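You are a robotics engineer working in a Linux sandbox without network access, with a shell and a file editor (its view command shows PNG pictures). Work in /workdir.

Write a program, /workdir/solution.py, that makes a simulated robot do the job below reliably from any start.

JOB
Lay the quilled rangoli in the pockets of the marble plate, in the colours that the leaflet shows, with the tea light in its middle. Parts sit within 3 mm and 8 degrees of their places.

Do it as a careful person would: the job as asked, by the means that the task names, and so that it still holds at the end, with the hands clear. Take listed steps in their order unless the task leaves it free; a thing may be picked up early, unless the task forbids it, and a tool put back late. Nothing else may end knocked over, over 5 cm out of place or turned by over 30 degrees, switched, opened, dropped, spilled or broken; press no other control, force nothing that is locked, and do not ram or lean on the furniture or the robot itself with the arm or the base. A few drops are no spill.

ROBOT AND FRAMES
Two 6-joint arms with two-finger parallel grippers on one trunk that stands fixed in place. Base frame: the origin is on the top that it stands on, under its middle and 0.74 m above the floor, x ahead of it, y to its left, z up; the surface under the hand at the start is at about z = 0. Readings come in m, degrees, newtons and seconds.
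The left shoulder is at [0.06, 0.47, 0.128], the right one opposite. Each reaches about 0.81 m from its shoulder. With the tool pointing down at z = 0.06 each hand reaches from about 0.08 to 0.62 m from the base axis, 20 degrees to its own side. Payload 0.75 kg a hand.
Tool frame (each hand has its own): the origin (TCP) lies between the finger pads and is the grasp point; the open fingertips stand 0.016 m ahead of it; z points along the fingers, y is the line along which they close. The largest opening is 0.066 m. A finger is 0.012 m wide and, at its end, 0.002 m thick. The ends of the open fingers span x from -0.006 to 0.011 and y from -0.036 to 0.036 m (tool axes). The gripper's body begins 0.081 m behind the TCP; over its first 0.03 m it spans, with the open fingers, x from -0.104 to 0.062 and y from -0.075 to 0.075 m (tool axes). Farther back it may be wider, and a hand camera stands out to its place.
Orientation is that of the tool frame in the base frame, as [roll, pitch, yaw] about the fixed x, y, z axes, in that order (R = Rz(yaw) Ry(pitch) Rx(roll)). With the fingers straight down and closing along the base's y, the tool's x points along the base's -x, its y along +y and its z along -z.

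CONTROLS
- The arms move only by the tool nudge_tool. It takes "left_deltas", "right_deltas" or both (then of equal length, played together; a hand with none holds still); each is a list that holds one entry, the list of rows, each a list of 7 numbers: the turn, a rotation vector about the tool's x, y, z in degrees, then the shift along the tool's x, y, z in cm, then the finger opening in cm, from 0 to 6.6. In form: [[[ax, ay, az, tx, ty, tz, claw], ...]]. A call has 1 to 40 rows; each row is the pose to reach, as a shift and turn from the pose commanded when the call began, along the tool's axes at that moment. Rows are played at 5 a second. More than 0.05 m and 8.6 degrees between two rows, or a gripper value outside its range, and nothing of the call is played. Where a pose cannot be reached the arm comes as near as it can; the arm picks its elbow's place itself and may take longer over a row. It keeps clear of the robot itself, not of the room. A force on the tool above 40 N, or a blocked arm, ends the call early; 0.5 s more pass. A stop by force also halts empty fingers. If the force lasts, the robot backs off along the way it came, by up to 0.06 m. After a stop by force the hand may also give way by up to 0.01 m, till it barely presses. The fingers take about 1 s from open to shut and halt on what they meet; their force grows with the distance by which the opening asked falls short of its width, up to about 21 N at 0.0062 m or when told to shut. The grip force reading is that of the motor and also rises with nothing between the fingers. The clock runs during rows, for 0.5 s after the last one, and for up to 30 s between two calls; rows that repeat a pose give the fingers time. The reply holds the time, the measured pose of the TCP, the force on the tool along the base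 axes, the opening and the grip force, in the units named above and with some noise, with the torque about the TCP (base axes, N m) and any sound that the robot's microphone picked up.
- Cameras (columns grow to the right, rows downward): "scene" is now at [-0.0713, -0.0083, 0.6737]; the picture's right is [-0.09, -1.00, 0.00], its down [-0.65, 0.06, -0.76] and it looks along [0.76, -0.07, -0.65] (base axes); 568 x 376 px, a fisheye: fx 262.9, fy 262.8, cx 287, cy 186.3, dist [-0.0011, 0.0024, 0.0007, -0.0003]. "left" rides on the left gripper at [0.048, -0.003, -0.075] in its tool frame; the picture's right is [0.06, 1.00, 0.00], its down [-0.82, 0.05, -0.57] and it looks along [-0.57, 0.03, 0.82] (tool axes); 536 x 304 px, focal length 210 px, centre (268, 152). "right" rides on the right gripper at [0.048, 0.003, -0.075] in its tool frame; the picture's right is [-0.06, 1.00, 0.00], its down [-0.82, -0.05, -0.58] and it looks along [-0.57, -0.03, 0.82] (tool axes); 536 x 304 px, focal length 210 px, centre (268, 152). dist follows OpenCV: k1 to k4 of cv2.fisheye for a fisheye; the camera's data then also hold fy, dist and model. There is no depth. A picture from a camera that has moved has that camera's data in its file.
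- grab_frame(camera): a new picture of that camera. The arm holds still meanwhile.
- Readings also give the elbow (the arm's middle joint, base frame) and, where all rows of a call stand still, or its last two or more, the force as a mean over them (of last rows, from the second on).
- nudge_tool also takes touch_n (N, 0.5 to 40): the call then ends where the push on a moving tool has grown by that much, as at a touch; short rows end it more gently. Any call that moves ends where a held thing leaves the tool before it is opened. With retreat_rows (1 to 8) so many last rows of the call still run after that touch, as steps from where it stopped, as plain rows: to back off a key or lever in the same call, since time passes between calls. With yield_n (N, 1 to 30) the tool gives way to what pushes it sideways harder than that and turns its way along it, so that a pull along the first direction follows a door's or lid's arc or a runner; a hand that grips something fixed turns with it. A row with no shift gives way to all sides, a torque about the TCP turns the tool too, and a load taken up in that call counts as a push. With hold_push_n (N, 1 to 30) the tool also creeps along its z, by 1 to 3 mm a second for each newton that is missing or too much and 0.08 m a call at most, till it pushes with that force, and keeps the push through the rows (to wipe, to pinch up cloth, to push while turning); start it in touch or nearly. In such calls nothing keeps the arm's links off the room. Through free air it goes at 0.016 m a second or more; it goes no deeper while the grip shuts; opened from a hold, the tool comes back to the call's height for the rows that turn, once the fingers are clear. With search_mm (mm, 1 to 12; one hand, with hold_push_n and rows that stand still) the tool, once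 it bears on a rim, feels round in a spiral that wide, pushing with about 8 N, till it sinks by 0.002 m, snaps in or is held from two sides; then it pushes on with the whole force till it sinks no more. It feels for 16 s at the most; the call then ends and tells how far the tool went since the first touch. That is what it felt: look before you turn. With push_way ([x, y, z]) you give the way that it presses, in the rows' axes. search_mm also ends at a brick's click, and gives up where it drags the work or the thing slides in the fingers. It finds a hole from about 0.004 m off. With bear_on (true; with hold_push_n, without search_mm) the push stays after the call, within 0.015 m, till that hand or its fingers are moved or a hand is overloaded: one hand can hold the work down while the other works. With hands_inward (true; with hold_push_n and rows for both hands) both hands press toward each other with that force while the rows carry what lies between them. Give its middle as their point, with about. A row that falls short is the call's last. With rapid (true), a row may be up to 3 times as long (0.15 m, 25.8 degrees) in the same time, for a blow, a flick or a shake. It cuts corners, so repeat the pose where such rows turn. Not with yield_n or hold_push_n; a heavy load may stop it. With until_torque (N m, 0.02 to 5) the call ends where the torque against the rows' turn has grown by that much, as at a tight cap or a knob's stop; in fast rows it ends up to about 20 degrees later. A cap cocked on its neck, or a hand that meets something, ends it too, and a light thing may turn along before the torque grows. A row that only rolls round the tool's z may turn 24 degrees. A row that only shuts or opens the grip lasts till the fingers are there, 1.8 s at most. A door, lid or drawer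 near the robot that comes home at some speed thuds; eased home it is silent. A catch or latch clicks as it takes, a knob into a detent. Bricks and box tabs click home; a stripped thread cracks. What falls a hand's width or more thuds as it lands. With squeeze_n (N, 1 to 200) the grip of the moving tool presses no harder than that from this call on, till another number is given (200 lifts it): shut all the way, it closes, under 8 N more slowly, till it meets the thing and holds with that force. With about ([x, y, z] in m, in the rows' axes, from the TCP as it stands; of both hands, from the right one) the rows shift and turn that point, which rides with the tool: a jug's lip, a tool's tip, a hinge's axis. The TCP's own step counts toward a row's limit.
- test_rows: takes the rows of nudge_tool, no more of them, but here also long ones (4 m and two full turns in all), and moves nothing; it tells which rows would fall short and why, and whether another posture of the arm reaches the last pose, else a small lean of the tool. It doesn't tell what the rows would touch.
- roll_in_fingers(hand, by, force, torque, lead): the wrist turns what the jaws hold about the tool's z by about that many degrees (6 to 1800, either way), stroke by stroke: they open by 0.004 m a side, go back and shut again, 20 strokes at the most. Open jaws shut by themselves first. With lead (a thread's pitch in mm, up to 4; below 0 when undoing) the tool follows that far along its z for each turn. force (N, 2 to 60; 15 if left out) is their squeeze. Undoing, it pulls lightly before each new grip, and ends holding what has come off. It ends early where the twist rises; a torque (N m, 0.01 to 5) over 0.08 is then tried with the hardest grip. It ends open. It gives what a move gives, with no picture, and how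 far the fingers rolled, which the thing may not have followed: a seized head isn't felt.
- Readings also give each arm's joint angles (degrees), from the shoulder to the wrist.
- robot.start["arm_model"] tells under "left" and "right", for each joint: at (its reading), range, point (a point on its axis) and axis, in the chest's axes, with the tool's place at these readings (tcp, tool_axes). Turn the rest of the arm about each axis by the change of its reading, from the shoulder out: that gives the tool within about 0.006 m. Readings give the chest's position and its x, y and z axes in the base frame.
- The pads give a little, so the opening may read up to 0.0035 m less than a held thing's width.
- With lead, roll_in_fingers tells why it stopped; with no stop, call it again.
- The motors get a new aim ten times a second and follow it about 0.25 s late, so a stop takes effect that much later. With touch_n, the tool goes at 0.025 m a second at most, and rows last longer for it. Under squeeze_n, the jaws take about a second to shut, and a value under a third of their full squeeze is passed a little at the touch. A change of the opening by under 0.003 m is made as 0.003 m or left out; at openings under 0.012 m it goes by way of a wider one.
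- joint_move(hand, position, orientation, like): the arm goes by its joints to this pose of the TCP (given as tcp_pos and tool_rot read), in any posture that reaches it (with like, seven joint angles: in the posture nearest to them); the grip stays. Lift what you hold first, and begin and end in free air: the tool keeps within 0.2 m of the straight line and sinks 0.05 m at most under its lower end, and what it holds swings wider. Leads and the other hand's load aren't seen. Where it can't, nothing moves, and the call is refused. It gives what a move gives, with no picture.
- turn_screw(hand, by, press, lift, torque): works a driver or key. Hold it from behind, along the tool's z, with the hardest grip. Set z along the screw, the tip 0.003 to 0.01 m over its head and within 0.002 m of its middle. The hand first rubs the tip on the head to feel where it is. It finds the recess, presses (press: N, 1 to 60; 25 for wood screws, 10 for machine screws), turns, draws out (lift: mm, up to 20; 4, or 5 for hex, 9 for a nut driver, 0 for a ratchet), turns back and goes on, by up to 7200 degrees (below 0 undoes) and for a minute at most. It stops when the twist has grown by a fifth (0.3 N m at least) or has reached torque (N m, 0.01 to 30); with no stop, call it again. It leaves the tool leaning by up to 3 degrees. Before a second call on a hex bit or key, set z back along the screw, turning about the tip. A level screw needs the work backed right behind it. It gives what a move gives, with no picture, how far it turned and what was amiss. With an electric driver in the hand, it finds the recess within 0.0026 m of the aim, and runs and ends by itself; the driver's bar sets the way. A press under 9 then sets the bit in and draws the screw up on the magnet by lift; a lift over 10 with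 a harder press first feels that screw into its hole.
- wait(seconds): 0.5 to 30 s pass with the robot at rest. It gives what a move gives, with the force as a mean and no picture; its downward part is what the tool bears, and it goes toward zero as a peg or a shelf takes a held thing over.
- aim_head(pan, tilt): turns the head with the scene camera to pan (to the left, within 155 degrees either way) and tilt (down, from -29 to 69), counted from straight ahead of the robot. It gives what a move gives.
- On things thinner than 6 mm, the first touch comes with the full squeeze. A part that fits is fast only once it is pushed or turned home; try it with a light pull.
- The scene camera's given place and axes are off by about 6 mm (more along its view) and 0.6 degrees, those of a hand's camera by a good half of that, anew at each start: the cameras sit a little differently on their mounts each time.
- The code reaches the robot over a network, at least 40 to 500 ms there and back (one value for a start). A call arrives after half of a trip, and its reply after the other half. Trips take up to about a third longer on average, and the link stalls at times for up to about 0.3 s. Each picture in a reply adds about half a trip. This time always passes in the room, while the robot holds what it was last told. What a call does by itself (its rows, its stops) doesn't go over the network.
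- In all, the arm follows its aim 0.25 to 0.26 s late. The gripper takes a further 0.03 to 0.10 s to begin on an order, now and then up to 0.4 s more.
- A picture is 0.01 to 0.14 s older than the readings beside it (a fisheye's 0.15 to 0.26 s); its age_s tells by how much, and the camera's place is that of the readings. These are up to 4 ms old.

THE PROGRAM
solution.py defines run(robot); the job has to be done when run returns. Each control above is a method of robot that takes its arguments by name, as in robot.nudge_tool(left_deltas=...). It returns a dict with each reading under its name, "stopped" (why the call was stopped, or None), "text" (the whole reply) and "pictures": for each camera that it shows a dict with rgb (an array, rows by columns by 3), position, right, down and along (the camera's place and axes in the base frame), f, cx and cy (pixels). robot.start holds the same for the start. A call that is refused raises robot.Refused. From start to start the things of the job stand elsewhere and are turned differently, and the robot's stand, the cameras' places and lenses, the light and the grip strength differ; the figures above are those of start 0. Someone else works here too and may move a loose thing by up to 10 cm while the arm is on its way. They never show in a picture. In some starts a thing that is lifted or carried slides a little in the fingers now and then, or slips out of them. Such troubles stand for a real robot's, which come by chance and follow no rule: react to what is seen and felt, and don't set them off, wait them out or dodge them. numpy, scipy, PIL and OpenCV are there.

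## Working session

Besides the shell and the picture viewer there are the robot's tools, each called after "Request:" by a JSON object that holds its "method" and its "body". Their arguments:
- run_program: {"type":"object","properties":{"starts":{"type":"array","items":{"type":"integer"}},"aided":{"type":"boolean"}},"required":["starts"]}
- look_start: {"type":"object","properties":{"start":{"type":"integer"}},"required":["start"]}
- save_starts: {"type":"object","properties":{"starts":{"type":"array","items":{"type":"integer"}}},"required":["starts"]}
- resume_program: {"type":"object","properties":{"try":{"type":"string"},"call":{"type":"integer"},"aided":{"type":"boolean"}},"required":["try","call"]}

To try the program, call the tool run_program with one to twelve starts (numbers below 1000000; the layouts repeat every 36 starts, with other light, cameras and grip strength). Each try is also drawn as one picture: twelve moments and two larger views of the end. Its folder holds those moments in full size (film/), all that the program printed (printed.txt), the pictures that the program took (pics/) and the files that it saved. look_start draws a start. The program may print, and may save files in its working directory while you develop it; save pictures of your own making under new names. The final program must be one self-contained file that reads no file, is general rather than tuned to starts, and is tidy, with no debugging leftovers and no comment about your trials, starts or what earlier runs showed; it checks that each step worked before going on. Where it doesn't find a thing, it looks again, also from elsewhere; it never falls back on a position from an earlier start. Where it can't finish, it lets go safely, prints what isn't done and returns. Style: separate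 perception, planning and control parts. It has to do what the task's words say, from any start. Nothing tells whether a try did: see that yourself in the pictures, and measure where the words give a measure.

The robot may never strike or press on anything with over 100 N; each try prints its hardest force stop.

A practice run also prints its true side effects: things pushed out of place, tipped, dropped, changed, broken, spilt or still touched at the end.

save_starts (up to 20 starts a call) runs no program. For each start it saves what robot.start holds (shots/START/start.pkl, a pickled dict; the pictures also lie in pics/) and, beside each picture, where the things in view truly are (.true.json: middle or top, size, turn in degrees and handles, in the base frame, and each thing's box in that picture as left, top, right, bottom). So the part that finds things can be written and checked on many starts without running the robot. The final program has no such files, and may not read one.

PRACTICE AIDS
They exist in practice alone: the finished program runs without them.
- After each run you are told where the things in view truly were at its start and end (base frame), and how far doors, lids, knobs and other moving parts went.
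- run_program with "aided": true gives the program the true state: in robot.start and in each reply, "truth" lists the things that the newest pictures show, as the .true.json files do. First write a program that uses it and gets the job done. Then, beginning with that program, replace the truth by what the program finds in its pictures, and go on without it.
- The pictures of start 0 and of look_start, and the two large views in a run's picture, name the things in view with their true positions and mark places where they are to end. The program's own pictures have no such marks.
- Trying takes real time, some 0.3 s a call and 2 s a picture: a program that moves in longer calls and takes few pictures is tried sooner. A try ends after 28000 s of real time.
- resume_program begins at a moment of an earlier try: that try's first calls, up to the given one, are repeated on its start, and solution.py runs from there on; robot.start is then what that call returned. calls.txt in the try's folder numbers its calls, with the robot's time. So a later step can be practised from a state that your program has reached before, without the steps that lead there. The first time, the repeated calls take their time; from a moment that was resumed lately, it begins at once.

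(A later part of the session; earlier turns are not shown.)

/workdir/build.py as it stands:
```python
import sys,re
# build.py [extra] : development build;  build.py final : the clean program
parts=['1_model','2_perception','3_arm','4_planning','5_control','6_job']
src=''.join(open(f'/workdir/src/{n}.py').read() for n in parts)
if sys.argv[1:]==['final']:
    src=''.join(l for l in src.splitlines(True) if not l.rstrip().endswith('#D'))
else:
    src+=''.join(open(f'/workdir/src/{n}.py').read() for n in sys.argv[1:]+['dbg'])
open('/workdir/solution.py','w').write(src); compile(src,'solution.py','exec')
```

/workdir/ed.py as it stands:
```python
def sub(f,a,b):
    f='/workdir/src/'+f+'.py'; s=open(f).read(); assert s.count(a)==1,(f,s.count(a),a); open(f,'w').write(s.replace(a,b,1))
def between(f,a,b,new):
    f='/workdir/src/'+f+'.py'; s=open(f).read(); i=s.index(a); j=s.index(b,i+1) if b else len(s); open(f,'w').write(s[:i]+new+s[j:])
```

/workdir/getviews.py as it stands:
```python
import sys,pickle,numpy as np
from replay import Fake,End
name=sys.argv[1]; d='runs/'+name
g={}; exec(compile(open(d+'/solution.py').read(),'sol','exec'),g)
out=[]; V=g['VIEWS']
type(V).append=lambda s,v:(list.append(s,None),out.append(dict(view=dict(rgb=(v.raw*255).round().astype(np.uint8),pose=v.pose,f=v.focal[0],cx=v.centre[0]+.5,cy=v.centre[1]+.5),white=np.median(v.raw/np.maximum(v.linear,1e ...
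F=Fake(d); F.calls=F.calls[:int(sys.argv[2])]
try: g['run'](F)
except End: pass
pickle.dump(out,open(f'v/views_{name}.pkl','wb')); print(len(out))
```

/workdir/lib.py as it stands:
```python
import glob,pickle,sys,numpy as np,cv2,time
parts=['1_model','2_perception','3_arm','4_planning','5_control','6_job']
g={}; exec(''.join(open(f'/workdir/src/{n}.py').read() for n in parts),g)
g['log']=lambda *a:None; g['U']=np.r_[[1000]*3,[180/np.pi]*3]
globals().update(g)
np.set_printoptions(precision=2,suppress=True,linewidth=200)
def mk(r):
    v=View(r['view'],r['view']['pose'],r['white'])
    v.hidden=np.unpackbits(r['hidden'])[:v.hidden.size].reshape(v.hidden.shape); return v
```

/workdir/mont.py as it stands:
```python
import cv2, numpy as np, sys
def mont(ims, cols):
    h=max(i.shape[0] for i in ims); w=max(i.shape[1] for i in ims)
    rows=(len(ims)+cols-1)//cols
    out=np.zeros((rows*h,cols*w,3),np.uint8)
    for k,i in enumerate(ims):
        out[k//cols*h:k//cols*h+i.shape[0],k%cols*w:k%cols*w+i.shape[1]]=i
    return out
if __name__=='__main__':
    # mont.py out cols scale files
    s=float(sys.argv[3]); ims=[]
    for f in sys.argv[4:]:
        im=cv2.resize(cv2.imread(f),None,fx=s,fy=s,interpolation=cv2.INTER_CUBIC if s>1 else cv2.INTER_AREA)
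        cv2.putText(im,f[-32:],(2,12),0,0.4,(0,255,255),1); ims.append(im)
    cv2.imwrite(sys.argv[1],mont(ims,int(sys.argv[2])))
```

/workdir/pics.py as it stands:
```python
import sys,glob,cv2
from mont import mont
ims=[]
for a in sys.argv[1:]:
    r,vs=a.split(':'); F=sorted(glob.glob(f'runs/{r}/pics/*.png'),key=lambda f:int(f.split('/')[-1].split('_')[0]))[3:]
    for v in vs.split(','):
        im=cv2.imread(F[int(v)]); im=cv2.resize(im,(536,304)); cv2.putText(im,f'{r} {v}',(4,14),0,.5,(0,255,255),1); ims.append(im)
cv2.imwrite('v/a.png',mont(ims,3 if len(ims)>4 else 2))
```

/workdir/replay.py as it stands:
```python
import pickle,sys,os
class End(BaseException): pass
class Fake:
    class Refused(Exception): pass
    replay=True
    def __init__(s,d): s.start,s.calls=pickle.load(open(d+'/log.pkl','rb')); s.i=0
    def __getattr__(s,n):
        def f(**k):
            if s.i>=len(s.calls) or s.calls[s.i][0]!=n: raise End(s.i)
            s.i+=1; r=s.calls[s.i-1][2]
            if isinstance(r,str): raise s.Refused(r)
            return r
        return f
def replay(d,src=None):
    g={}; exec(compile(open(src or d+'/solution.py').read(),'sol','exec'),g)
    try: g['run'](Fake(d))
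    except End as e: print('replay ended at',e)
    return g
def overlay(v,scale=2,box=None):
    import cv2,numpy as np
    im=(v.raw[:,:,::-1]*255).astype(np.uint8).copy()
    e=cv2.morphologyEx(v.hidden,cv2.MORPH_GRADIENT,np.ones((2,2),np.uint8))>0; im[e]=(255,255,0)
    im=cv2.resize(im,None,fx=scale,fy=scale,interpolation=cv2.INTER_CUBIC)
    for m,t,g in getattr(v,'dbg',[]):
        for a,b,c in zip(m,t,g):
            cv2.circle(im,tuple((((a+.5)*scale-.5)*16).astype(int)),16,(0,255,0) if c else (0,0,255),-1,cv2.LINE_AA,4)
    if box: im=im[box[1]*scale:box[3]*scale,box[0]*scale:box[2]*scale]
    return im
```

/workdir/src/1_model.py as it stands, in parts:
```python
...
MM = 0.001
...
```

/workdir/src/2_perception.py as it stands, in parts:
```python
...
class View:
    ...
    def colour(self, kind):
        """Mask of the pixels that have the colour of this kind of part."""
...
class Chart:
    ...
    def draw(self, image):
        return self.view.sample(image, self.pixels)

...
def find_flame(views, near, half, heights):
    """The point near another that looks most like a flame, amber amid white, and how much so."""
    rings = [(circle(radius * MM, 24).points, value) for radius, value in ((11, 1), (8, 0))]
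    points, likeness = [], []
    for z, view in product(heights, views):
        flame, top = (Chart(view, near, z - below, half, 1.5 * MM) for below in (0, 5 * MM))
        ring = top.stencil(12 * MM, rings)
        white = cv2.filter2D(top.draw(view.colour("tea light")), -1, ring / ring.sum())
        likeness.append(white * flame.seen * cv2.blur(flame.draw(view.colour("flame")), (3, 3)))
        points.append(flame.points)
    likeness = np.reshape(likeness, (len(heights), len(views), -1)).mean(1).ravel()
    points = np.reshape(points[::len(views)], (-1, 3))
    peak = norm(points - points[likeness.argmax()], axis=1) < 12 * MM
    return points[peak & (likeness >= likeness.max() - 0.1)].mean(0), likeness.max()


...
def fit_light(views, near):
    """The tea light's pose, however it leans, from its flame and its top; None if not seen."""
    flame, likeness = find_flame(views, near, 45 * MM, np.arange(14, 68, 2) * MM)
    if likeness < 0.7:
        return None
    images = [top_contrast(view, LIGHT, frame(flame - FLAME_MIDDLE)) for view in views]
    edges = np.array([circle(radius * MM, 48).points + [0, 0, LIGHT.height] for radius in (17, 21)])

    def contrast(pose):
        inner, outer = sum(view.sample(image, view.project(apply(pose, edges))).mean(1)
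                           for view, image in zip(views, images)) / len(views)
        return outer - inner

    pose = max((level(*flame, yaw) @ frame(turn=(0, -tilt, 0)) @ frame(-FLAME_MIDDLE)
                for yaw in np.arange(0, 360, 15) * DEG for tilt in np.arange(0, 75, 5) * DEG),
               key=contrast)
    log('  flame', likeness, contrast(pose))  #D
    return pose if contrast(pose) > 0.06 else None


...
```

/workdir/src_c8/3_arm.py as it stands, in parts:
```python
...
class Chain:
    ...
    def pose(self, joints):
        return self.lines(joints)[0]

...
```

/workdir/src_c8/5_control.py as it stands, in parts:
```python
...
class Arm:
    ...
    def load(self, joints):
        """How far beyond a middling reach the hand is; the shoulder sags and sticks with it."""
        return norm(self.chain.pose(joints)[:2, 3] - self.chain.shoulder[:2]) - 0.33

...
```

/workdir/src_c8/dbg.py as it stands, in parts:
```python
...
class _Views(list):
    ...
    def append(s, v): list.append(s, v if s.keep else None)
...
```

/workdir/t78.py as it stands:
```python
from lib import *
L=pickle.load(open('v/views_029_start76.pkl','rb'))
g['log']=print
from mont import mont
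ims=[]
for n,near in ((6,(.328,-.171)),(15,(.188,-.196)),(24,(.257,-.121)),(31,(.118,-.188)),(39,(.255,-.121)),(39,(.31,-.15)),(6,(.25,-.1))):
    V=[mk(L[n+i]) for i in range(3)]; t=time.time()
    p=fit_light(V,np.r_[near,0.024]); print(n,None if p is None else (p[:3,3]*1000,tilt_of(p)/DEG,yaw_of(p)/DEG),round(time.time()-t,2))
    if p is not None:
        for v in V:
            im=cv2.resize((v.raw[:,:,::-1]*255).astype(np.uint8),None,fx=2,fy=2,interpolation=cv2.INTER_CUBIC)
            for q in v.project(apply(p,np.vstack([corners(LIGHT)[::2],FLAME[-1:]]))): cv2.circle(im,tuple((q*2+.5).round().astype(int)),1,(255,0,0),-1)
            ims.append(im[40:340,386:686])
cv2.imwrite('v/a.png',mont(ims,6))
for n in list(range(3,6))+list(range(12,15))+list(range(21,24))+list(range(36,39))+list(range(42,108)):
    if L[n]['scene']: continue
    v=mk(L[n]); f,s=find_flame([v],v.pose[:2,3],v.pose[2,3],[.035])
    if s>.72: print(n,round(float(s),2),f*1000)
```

View /workdir/v/a.png

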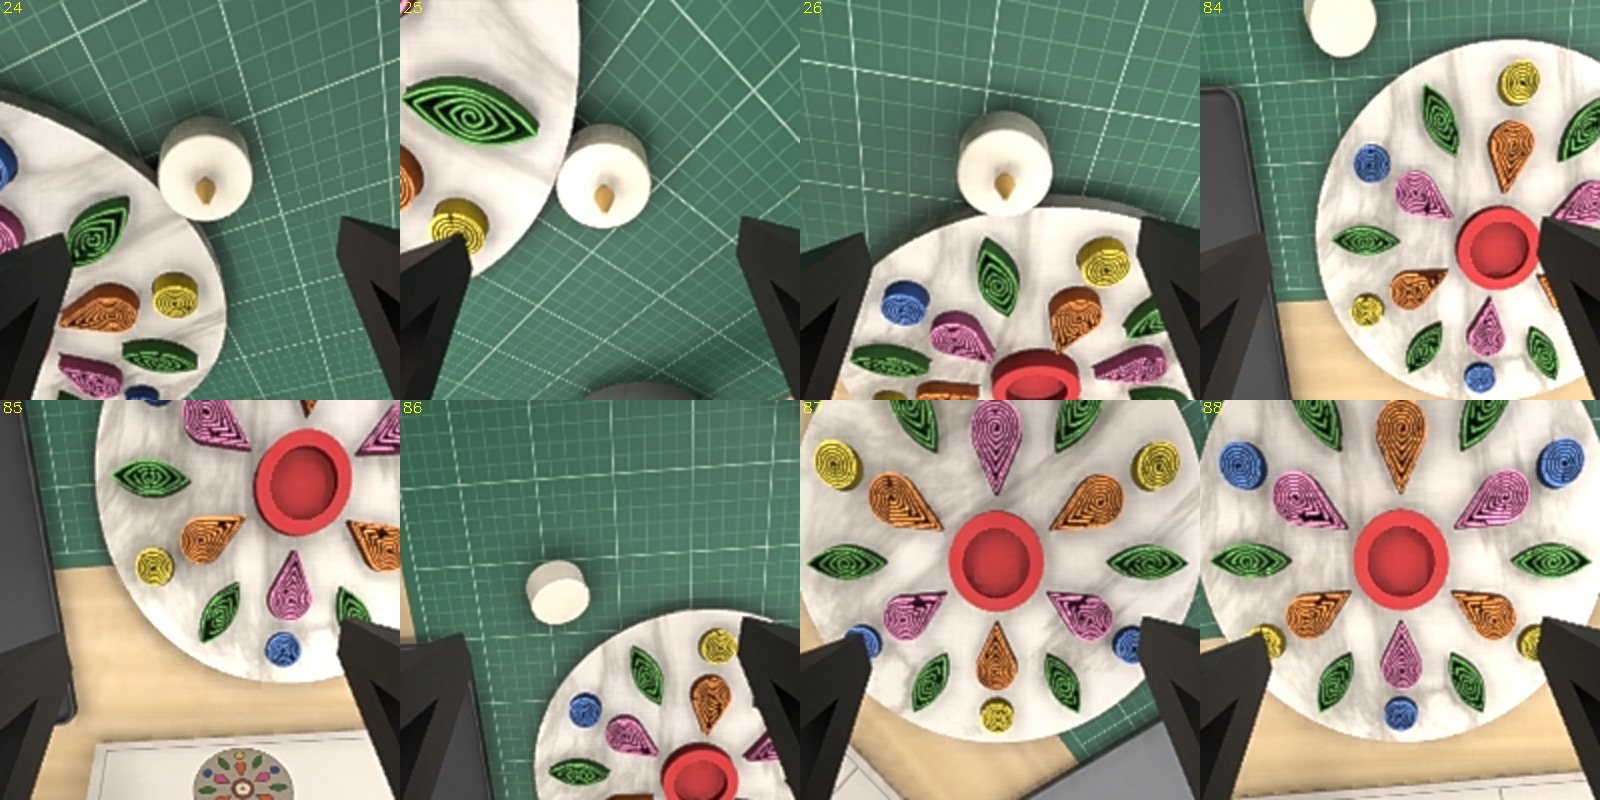

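```bash
cd /workdir; python3 getviews.py 030_start76 125; cat > t83.py <<'E'
from lib import *
L=pickle.load(open('v/views_030_start76.pkl','rb'))
g['log']=print
V=[mk(L[24+i]) for i in range(3)]
print([v.pose[:3,3] for v in V])
print(find_flame(V,np.r_[.160,-.1447,.01],.045,np.arange(14,68,2)*MM))
for z in np.arange(8,44,3)*MM: print(z,find_flame(V,np.r_[.160,-.1447,.01],.045,[z]))
p=fit_light(V,np.r_[.160,-.1447,.01])
E
python3 t83.py
```

```text
30
[array([ 0.13, -0.23,  0.17]), array([ 0.22, -0.21,  0.17]), array([ 0.08, -0.16,  0.17])]
(array([ 0.19, -0.1 ,  0.02]), np.float32(0.996645))
0.008 (array([ 0.16, -0.14,  0.01]), np.float32(0.33333334))
0.011 (array([ 0.16, -0.14,  0.01]), np.float32(0.34592927))
0.014 (array([ 0.2 , -0.1 ,  0.01]), np.float32(0.8629342))
0.017 (array([ 0.19, -0.1 ,  0.02]), np.float32(0.9962713))
0.02 (array([ 0.19, -0.1 ,  0.02]), np.float32(0.9846339))
0.023 (array([ 0.16, -0.14,  0.02]), np.float32(0.9589284))
0.026000000000000002 (array([ 0.16, -0.14,  0.03]), np.float32(0.985276))
0.029 (array([ 0.16, -0.14,  0.03]), np.float32(0.96990746))
0.032 (array([ 0.16, -0.15,  0.03]), np.float32(0.81950927))
0.035 (array([ 0.16, -0.15,  0.04]), np.float32(0.58781826))
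0.038 (array([ 0.2 , -0.11,  0.04]), np.float32(0.5863442))
0.041 (array([ 0.2 , -0.11,  0.04]), np.float32(0.566753))
  flame 0.996645 0.028118022
```

```bash
cd /workdir; cat > e77.py <<'E'
from ed import *
sub('2_perception','''        white = cv2.filter2D(top.draw(view.colour("tea light")), -1, ring / ring.sum())
''','''        white = cv2.filter2D(top.draw(view.colour("tea light")), -1, ring / ring.sum(),
                             borderType=cv2.BORDER_CONSTANT)
''')
sub('2_perception','find_flame(views, near, 45 * MM,','find_flame(views, near, 50 * MM,')
E
python3 e77.py; python3 t83.py | tail -1; python3 t78.py 2>&1 | head -14 | grep -v flame; python3 build.py
```

```text
  flame 0.985276 0.20110716
6 (array([ 329.2 , -174.45,   25.91]), np.float64(4.999999999999992), np.float64(-120.00000000000001)) 1.56
15 (array([ 197.25, -184.81,   10.6 ]), np.float64(35.0), np.float64(44.99999999999999)) 1.62
24 (array([ 258.23, -128.43,   20.32]), np.float64(19.999999999999993), np.float64(-59.99999999999999)) 1.62
31 (array([ 118. , -188.8,    2. ]), np.float64(4.999999999999992), np.float64(-90.00000000000001)) 1.33
39 (array([ 255.26, -128.04,   20.14]), np.float64(19.999999999999993), np.float64(-59.99999999999999)) 1.28
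39 None 1.11
6 None 1.07
3 1.0 [ 329.01 -172.27   35.  ]
4 0.73 [ 606.94 -225.96   35.  ]
```

Request:
{"method": "run_program", "body": {"starts": [76,84,86]}}

```text
start 76: the program ran to its end; ended at 1047 s after 617 calls; force stops 0; side effects: none; picture: runs/031_start76/film.png
truly, at the start (base frame, m): marble rangoli plate middle [0.292, -0.102, 0.007], turned -96.0 degrees; large quilled petal middle [0.302, 0.159, 0.012], turned -41.0 degrees; large quilled leaf middle [0.237, 0.247, 0.012], turned -103.0 degrees; large quilled coil middle [0.335, 0.364, 0.008], turned 119.0 degrees; large quilled petal middle [0.224, 0.109, 0.012], turned -93.0 degrees; large quilled leaf middle [0.396, 0.185, 0.012], turned -93.0 degrees; large quilled coil middle [0.301, 0.286, 0.012], turned -159.0 degrees; large quilled petal middle [0.217, 0.359, 0.008], turned 60.0 degrees; large quilled leaf middle [0.396, 0.261, 0.012], turned 83.0 degrees; large quilled coil middle [0.246, 0.158, 0.012], turned 103.0 degrees; large quilled petal middle [0.281, -0.319, 0.012], turned 101.0 degrees; large quilled leaf middle [0.224, -0.395, 0.012], turned -80.0 degrees; large quilled coil middle [0.281, -0.471, 0.012], turned -90.0 degrees; large quilled petal middle [0.224, -0.319, 0.012], turned 95.0 degrees; large quilled leaf middle [0.281, -0.395, 0.012], turned -88.0 degrees; large quilled coil middle [0.224, -0.471, 0.012], turned -96.0 degrees
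truly, at the end (base frame, m): marble rangoli plate middle [0.292, -0.102, 0.007], turned -96.0 degrees; large quilled petal middle [0.35, -0.108, 0.017], turned -6.0 degrees; large quilled leaf middle [0.219, -0.048, 0.017], turned -35.0 degrees; large quilled coil middle [0.392, -0.113, 0.017], turned -91.0 degrees; large quilled petal middle [0.316, -0.156, 0.017], turned -66.0 degrees; large quilled leaf middle [0.301, -0.012, 0.017], turned -96.0 degrees; large quilled coil middle [0.352, -0.02, 0.017], turned 130.0 degrees; large quilled petal middle [0.268, -0.048, 0.017], turned 114.0 degrees; large quilled leaf middle [0.375, -0.065, 0.017], turned 23.0 degrees; large quilled coil middle [0.251, -0.009, 0.017], turned 97.0 degrees; large quilled petal middle [0.326, -0.054, 0.017], turned 54.0 degrees; large quilled leaf middle [0.365, -0.155, 0.017], turned -37.0 degrees; large quilled coil middle [0.192, -0.091, 0.017], turned -71.0 degrees; large quilled petal middle [0.257, -0.149, 0.017], turned -126.0 degrees; large quilled leaf middle [0.21, -0.138, 0.017], turned -157.0 degrees; large quilled coil middle [0.232, -0.183, 0.017], turned -42.0 degrees
The rangoli is laid.
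cpu 109 calls 617 views 123 MB 236

start 84: the program ran to its end; ended at 1156 s after 598 calls; force stops 0; side effects: none; picture: runs/031_start84/film.png
truly, at the start (base frame, m): marble rangoli plate middle [0.384, 0.029, 0.007], turned -90.0 degrees; large quilled petal middle [0.331, 0.335, 0.012], turned -81.0 degrees; large quilled leaf middle [0.322, 0.418, 0.012], turned 14.0 degrees; large quilled coil middle [0.385, 0.297, 0.012], turned 1.0 degrees; large quilled petal middle [0.274, 0.259, 0.012], turned -93.0 degrees; large quilled leaf middle [0.446, 0.335, 0.012], turned -93.0 degrees; large quilled coil middle [0.374, 0.373, 0.012], turned -173.0 degrees; large quilled petal middle [0.355, 0.488, 0.008], turned 124.0 degrees; large quilled leaf middle [0.446, 0.411, 0.012], turned 83.0 degrees; large quilled coil middle [0.216, 0.511, 0.008], turned 105.0 degrees; large quilled petal middle [0.331, -0.169, 0.012], turned 101.0 degrees; large quilled leaf middle [0.274, -0.245, 0.012], turned -80.0 degrees; large quilled coil middle [0.331, -0.321, 0.012], turned -90.0 degrees; large quilled petal middle [0.274, -0.169, 0.012], turned 95.0 degrees; large quilled leaf middle [0.331, -0.245, 0.012], turned -88.0 degrees; large quilled coil middle [0.274, -0.321, 0.012], turned -96.0 degrees
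truly, at the end (base frame, m): marble rangoli plate middle [0.384, 0.029, 0.007], turned -90.0 degrees; large quilled petal middle [0.443, 0.03, 0.017], turned 0.0 degrees; large quilled leaf middle [0.383, 0.119, 0.017], turned -89.0 degrees; large quilled coil middle [0.333, 0.116, 0.017], turned -29.0 degrees; large quilled petal middle [0.414, 0.08, 0.017], turned 61.0 degrees; large quilled leaf middle [0.306, 0.073, 0.017], turned -28.0 degrees; large quilled coil middle [0.434, 0.117, 0.017], turned 122.0 degrees; large quilled petal middle [0.355, 0.079, 0.017], turned 120.0 degrees; large quilled leaf middle [0.462, 0.075, 0.017], turned 30.0 degrees; large quilled coil middle [0.486, 0.029, 0.017], turned -100.0 degrees; large quilled petal middle [0.413, -0.022, 0.017], turned -60.0 degrees; large quilled leaf middle [0.306, -0.017, 0.017], turned -149.0 degrees; large quilled coil middle [0.283, 0.028, 0.017], turned -94.0 degrees; large quilled petal middle [0.355, -0.021, 0.017], turned -120.0 degrees; large quilled leaf middle [0.385, -0.061, 0.017], turned -89.0 degrees; large quilled coil middle [0.335, -0.058, 0.017], turned -65.0 degrees
The rangoli is laid.
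cpu 110 calls 598 views 117 MB 230

start 86: the program ran to its end; ended at 1234 s after 674 calls; force stops 0; side effects: none; picture: runs/031_start86/film.png
truly, at the start (base frame, m): marble rangoli plate middle [0.36, 0.102, 0.007], turned -91.0 degrees; large quilled petal middle [0.32, 0.555, 0.008], turned 172.0 degrees; large quilled leaf middle [0.303, 0.467, 0.012], turned 64.0 degrees; large quilled coil middle [0.345, 0.332, 0.012], turned 71.0 degrees; large quilled petal middle [0.274, 0.309, 0.012], turned -93.0 degrees; large quilled leaf middle [0.446, 0.385, 0.012], turned -93.0 degrees; large quilled coil middle [0.273, 0.402, 0.012], turned -44.0 degrees; large quilled petal middle [0.214, 0.386, 0.008], turned 77.0 degrees; large quilled leaf middle [0.446, 0.461, 0.012], turned 83.0 degrees; large quilled coil middle [0.21, 0.546, 0.008], turned -36.0 degrees; large quilled petal middle [0.331, -0.119, 0.012], turned 101.0 degrees; large quilled leaf middle [0.274, -0.195, 0.012], turned -80.0 degrees; large quilled coil middle [0.331, -0.271, 0.012], turned -90.0 degrees; large quilled petal middle [0.274, -0.119, 0.012], turned 95.0 degrees; large quilled leaf middle [0.331, -0.195, 0.012], turned -88.0 degrees; large quilled coil middle [0.274, -0.271, 0.012], turned -96.0 degrees
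truly, at the end (base frame, m): marble rangoli plate middle [0.36, 0.102, 0.007], turned -91.0 degrees; large quilled petal middle [0.332, 0.153, 0.017], turned 120.0 degrees; large quilled leaf middle [0.362, 0.191, 0.017], turned -91.0 degrees; large quilled coil middle [0.311, 0.191, 0.017], turned 65.0 degrees; large quilled petal middle [0.39, 0.152, 0.017], turned 59.0 degrees; large quilled leaf middle [0.438, 0.145, 0.017], turned 29.0 degrees; large quilled coil middle [0.412, 0.189, 0.017], turned -109.0 degrees; large quilled petal middle [0.418, 0.1, 0.017], turned -1.0 degrees; large quilled leaf middle [0.282, 0.149, 0.017], turned -31.0 degrees; large quilled coil middle [0.461, 0.1, 0.017], turned 114.0 degrees; large quilled petal middle [0.301, 0.103, 0.017], turned 179.0 degrees; large quilled leaf middle [0.358, 0.012, 0.017], turned -91.0 degrees; large quilled coil middle [0.26, 0.104, 0.017], turned 84.0 degrees; large quilled petal middle [0.329, 0.051, 0.017], turned -121.0 degrees; large quilled leaf middle [0.281, 0.058, 0.017], turned -152.0 degrees; large quilled coil middle [0.307, 0.015, 0.017], turned -68.0 degrees
The rangoli is laid.
cpu 148 calls 674 views 136 MB 252
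```

```bash
cd /workdir; cat anom.py | head -40; python3 anom.py 031 | cut -c1-170; ls runs/031_start76/film
```

```text
import sys,re,subprocess
t=subprocess.run(['python3','summ.py',sys.argv[1]],capture_output=True,text=True).stdout
for blk in t.split('## ')[1:]:
    name,rest=blk.split('\n',1); E=rest.strip().split(' | ')
    out=[E[0].strip()]
    for e in E[1:]:
        tilt=[float(x) for x in re.findall(r' t(\d+\.\d)',e)]
        odd=re.search(r'REJ|PUTB|INTERR|STOP|STUDY|look|insp|held|unseen|plate|REVIEW|sight|\*|top|Trace',e) or (tilt and max(tilt)>2.4) or re.search(r'face0\.[0-4]',e)
        if odd: out.append(re.sub(r'(0\.\d\d)\d+',r'\1',e))
    print(name[5:],f'n{len(E)-1} relays {rest.count("RELAY")}:',' | '.join(out))
031_start76 n25 relays 3: ov0.87 calib 0.31 ov0.87 | v48 ora>5r c1 g25 face0.39 face0.37 p4o2 face0.34 face0.44 t7.6 REJECTED g25 | v53 ora>5r c1 g25 held(-0.8,0.1,-0.1,-
031_start84 n23 relays 2: ov0.85 calib 0.35 ov0.85 | v90 blu>13l c4 L15 insp(0.74,1.00) g22 p0 t0.6 | v110 tea>19r c2 L-15 g37 p2o1 t0.7 REVIEW min 0.8 nan 3 argmin 6
031_start86 n31 relays 4: ov0.81 calib 0.38 ov0.81 | v46 pin>1l c1 g25 face0.50 held(-7.7,-0.1,-2.4,1,21,1) PUTBACK | v59 ora>5l c7 L-21* STUDY orange petal [ 351.39 -132
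00_0s.png
01_36s.png
02_79s.png
03_125s.png
04_179s.png
05_253s.png
06_397s.png
07_547s.png
08_700s.png
09_821s.png
10_914s.png
11_1047s.png
```

```bash
cd /workdir; python3 anom.py 031 | cut -c1-1500; grep -n -E "STOP|DRAW|RELAY|STUDY|REJECT|PUTB" runs/031_start76/trace.txt runs/031_start86/trace.txt | cut -c1-190; cat > endpic.py <<'E'
import sys,glob,cv2,pickle,numpy as np,json
from mont import mont
ims=[]
for r in sorted(glob.glob(f'runs/{sys.argv[1]}_start*')):
    F=sorted([f for f in glob.glob(r+'/pics/*.png') if 'scene' not in f],key=lambda f:int(f.split('/')[-1].split('_')[0]))
    for f in F[-2:][:int(sys.argv[2]) if len(sys.argv)>2 else 1]:
        im=cv2.imread(f)[0:220,148:388]; im=cv2.resize(im,None,fx=1.6,fy=1.6,interpolation=cv2.INTER_CUBIC); cv2.putText(im,r[9:],(4,16),0,.55,(0,255,255),2); ims.append(im)
cv2.imwrite('v/a.png',mont(ims,4 if len(ims)>6 else 3))
E
python3 endpic.py 031 2
```

```text
031_start76 n25 relays 3: ov0.87 calib 0.31 ov0.87 | v48 ora>5r c1 g25 face0.39 face0.37 p4o2 face0.34 face0.44 t7.6 REJECTED g25 | v53 ora>5r c1 g25 held(-0.8,0.1,-0.1,-0,0,5) p1 t0.5 | v57 ora>6r c3 L-15 g25 face0.52 held(-1.7,-0.3,-0.1,-0,-0,7) p0 t0.1 | v116 tea>19r c0 g37 p1 t1.3 REVIEW min 0.8 nan 1 argmin 15
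031_start84 n23 relays 2: ov0.85 calib 0.35 ov0.85 | v90 blu>13l c4 L15 insp(0.74,1.00) g22 p0 t0.6 | v110 tea>19r c2 L-15 g37 p2o1 t0.7 REVIEW min 0.8 nan 3 argmin 6
031_start86 n31 relays 4: ov0.81 calib 0.38 ov0.81 | v46 pin>1l c1 g25 face0.50 held(-7.7,-0.1,-2.4,1,21,1) PUTBACK | v59 ora>5l c7 L-21* STUDY orange petal [ 351.39 -132.76 3.34] 2.94 98.31 | v64 ora>6r c10 L21* STUDY orange petal [ 351.37 -131.71 0.11] 3.28 98.87 | v75 gre>8l c0 insp(0.88,0.77) g18 p1 t1.2 | v125 yel>17r c5 L15 g22 plate(24,1.00,0.15,-0.04) p0 t1.2 | v129 tea>19r c7 L-21 g37 p3o1 t0.4 REVIEW min 0.9 nan 1 argmin 4
runs/031_start76/trace.txt:91:[132|v38] RELAY left 3.44 0.00 -15.00
runs/031_start76/trace.txt:168:[218|v53] REJECTED
runs/031_start76/trace.txt:326:[393|v82] RELAY left 3.69 180.00 -15.00
runs/031_start76/trace.txt:403:[483|v97] RELAY left 2.40 330.00 0.00
runs/031_start86/trace.txt:100:[140|v39] RELAY left 11.97 270.00 0.00
runs/031_start86/trace.txt:105:[145|v41] DRAW left 11.32 270.00 8.00
runs/031_start86/trace.txt:116:[162|v44] RELAY left 4.34 270.00 8.00
runs/031_start86/trace.txt:135:[187|v49] PUTBACK
runs/031_start86/trace.txt:195:[259|v62] STUDY orange petal [ 351.39 -132.76    3.34] 2.94 98.31
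runs/031_start86/trace.txt:209:[278|v67] STUDY orange petal [ 351.37 -131.71    0.11] 3.28 98.87
runs/031_start86/trace.txt:366:[449|v96] RELAY right 14.46 25.00 -27.00
runs/031_start86/trace.txt:371:[455|v98] RELAY right 12.91 25.00 -21.00
```

View /workdir/v/a.png

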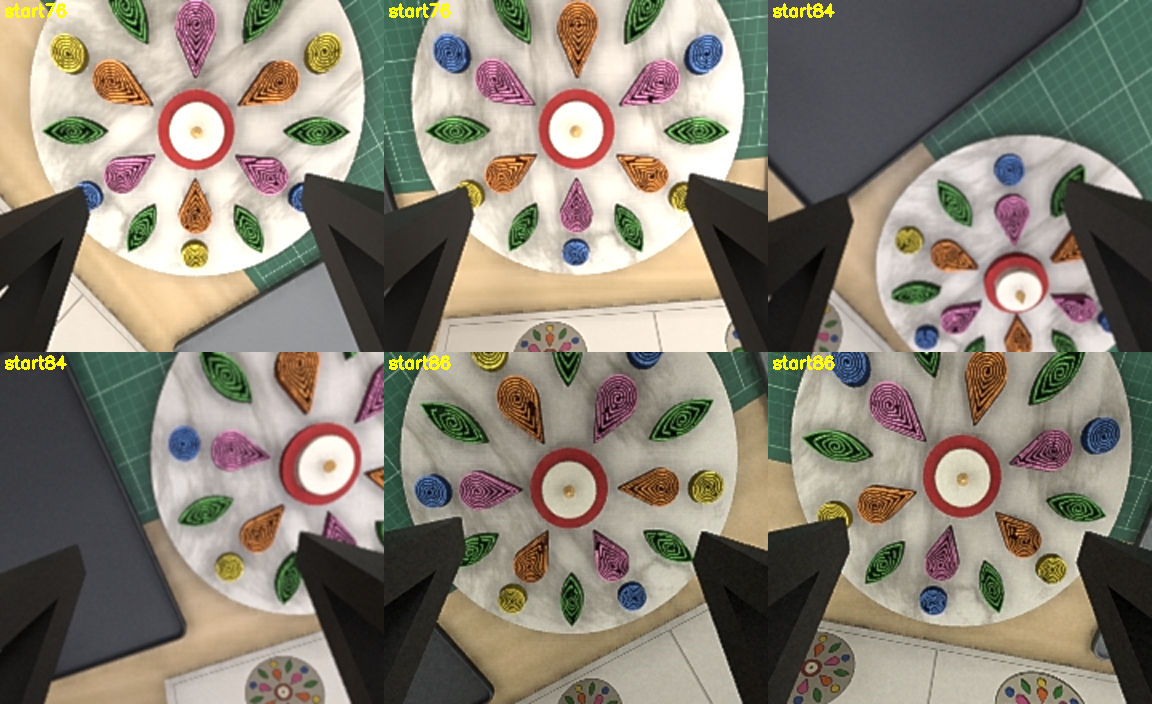

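```bash
cd /workdir; sed -n 186,222p runs/031_start86/trace.txt | grep -v settle | cut -c1-170; python3 pics.py 031_start86:59,63,64,68
```

```text
[246|v59] inspect orange petal 0.91 95 0.99 1.30 [ 330.99 -110.49    4.27   -0.19    0.25  101.19]
[246|v59] room 24.16
[250|v59] grip 41.20 [-2.29  0.41 -2.95 -0.11 -0.52 -0.19]
[252|v59] == orange petal [ 330.99 -110.49    4.27] pocket 5 left 6.54 -21.00 astray
[259|v62]   misfit 0.25
[259|v62] STUDY orange petal [ 351.39 -132.76    3.34] 2.94 98.31
[259|v62] == orange petal [ 351.39 -132.76    3.34] pocket 5 left 11.97 -27.00 
[262|v63] inspect orange petal 0.90 94 0.98 1.37 [ 350.56 -133.79    4.05   -0.05    0.09   98.77]
[262|v63] room 12.58
[264|v64] inspect orange petal 0.92 95 0.99 1.40 [ 350.56 -133.69    3.72   -0.14    0.2    98.72]
[264|v64] room 10.90
[269|v64] grip 38.10 [-3.69  1.17 -3.37 -0.46 -0.77 -0.19]
[271|v64] == orange petal [ 350.56 -133.69    3.72] pocket 6 right 9.76 21.00 astray
[278|v67]   misfit 0.20
[278|v67] STUDY orange petal [ 351.37 -131.71    0.11] 3.28 98.87
[278|v67] == orange petal [ 351.37 -131.71    0.11] pocket 5 left 12.32 -27.00 
[281|v68] inspect orange petal 0.87 86 0.97 1.25 [ 350.61 -133.52    4.04   -0.08    0.06   98.81]
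[281|v68] room 10.61
[283|v69] inspect orange petal 0.92 94 0.98 1.33 [ 350.79 -133.56    3.92   -0.21    0.19   98.71]
[283|v69] room 11.44
[289|v69] grip 25.30 [-0.97  1.16  0.02 -0.13 -0.05  0.21]
[293|v70]   face 0.9181654 [-1.24 -0.15 -0.62 -0.54  0.38 -0.36]
[293|v70]   face 0.905772 [ 0.78  0.03 -0.06 -0.04 -0.04  0.1 ]
```

View /workdir/v/a.png

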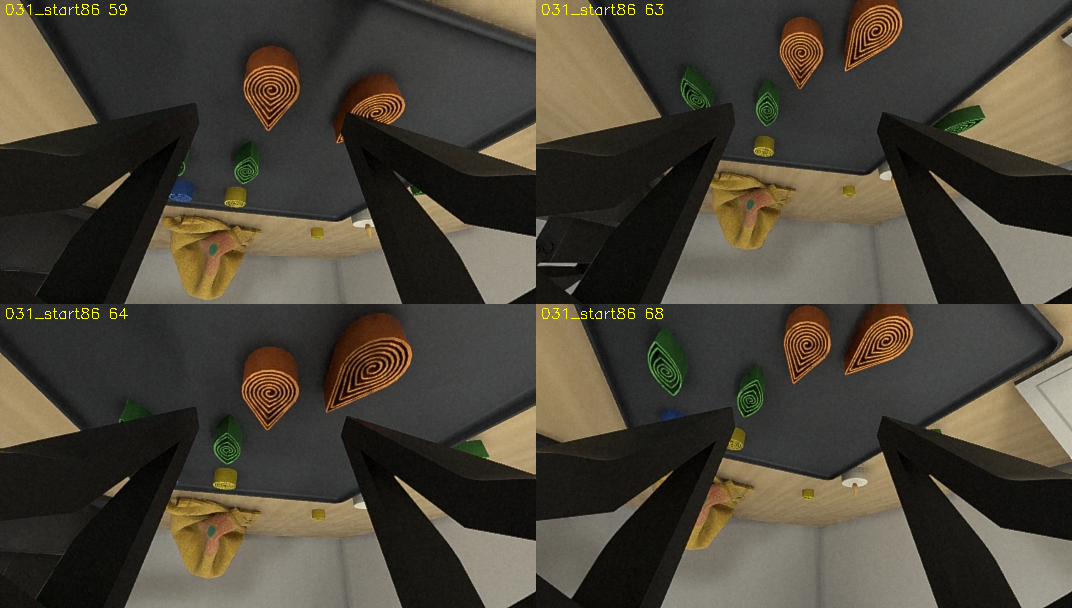

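```bash
cd /workdir; sed -n 186,222p runs/031_start86/trace.txt | grep -E "settle|grip" | cut -c1-170; grep -h "grip" runs/02[4-8]*/trace.txt runs/031*/trace.txt | awk '{print int($3)}' | sort -n | uniq -c | tr '\n' ';'
```

```text
[247|v59]     settle [-0.    1.49 -6.27]
[248|v59]     settle [0.18 0.53 2.85]
[249|v59]     settle [-0.35 -1.46 -0.08]
[250|v59]     settle [ 0.61 -0.98  3.57]
[250|v59] grip 41.20 [-2.29  0.41 -2.95 -0.11 -0.52 -0.19]
[265|v64]     settle [-0.59  0.02 -2.82]
[266|v64]     settle [-0.31 -0.13  1.6 ]
[267|v64]     settle [-0.3   0.29 -2.01]
[268|v64]     settle [-0.78  1.3  -2.32]
[269|v64]     settle [ 1.42 -1.56  4.68]
[269|v64] grip 38.10 [-3.69  1.17 -3.37 -0.46 -0.77 -0.19]
[284|v69]     settle [-0.92 -0.06  3.4 ]
[285|v69]     settle [ 0.01  0.15 -2.88]
[286|v69]     settle [ 0.57  0.53 -1.15]
[287|v69]     settle [-1.61  0.26 -0.14]
[288|v69]     settle [-0.72  0.05  0.57]
[289|v69] grip 25.30 [-0.97  1.16  0.02 -0.13 -0.05  0.21]
      3 0;      1 11;      1 15;      1 16;    232 17;     30 18;    188 21;     53 22;      5 24;    262 25;      1 26;      1 27;     34 36;      1 37;      1 38;      1 39;      1 40;      3 41;      2 42;      2 45;      1 54;     35 55;
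```

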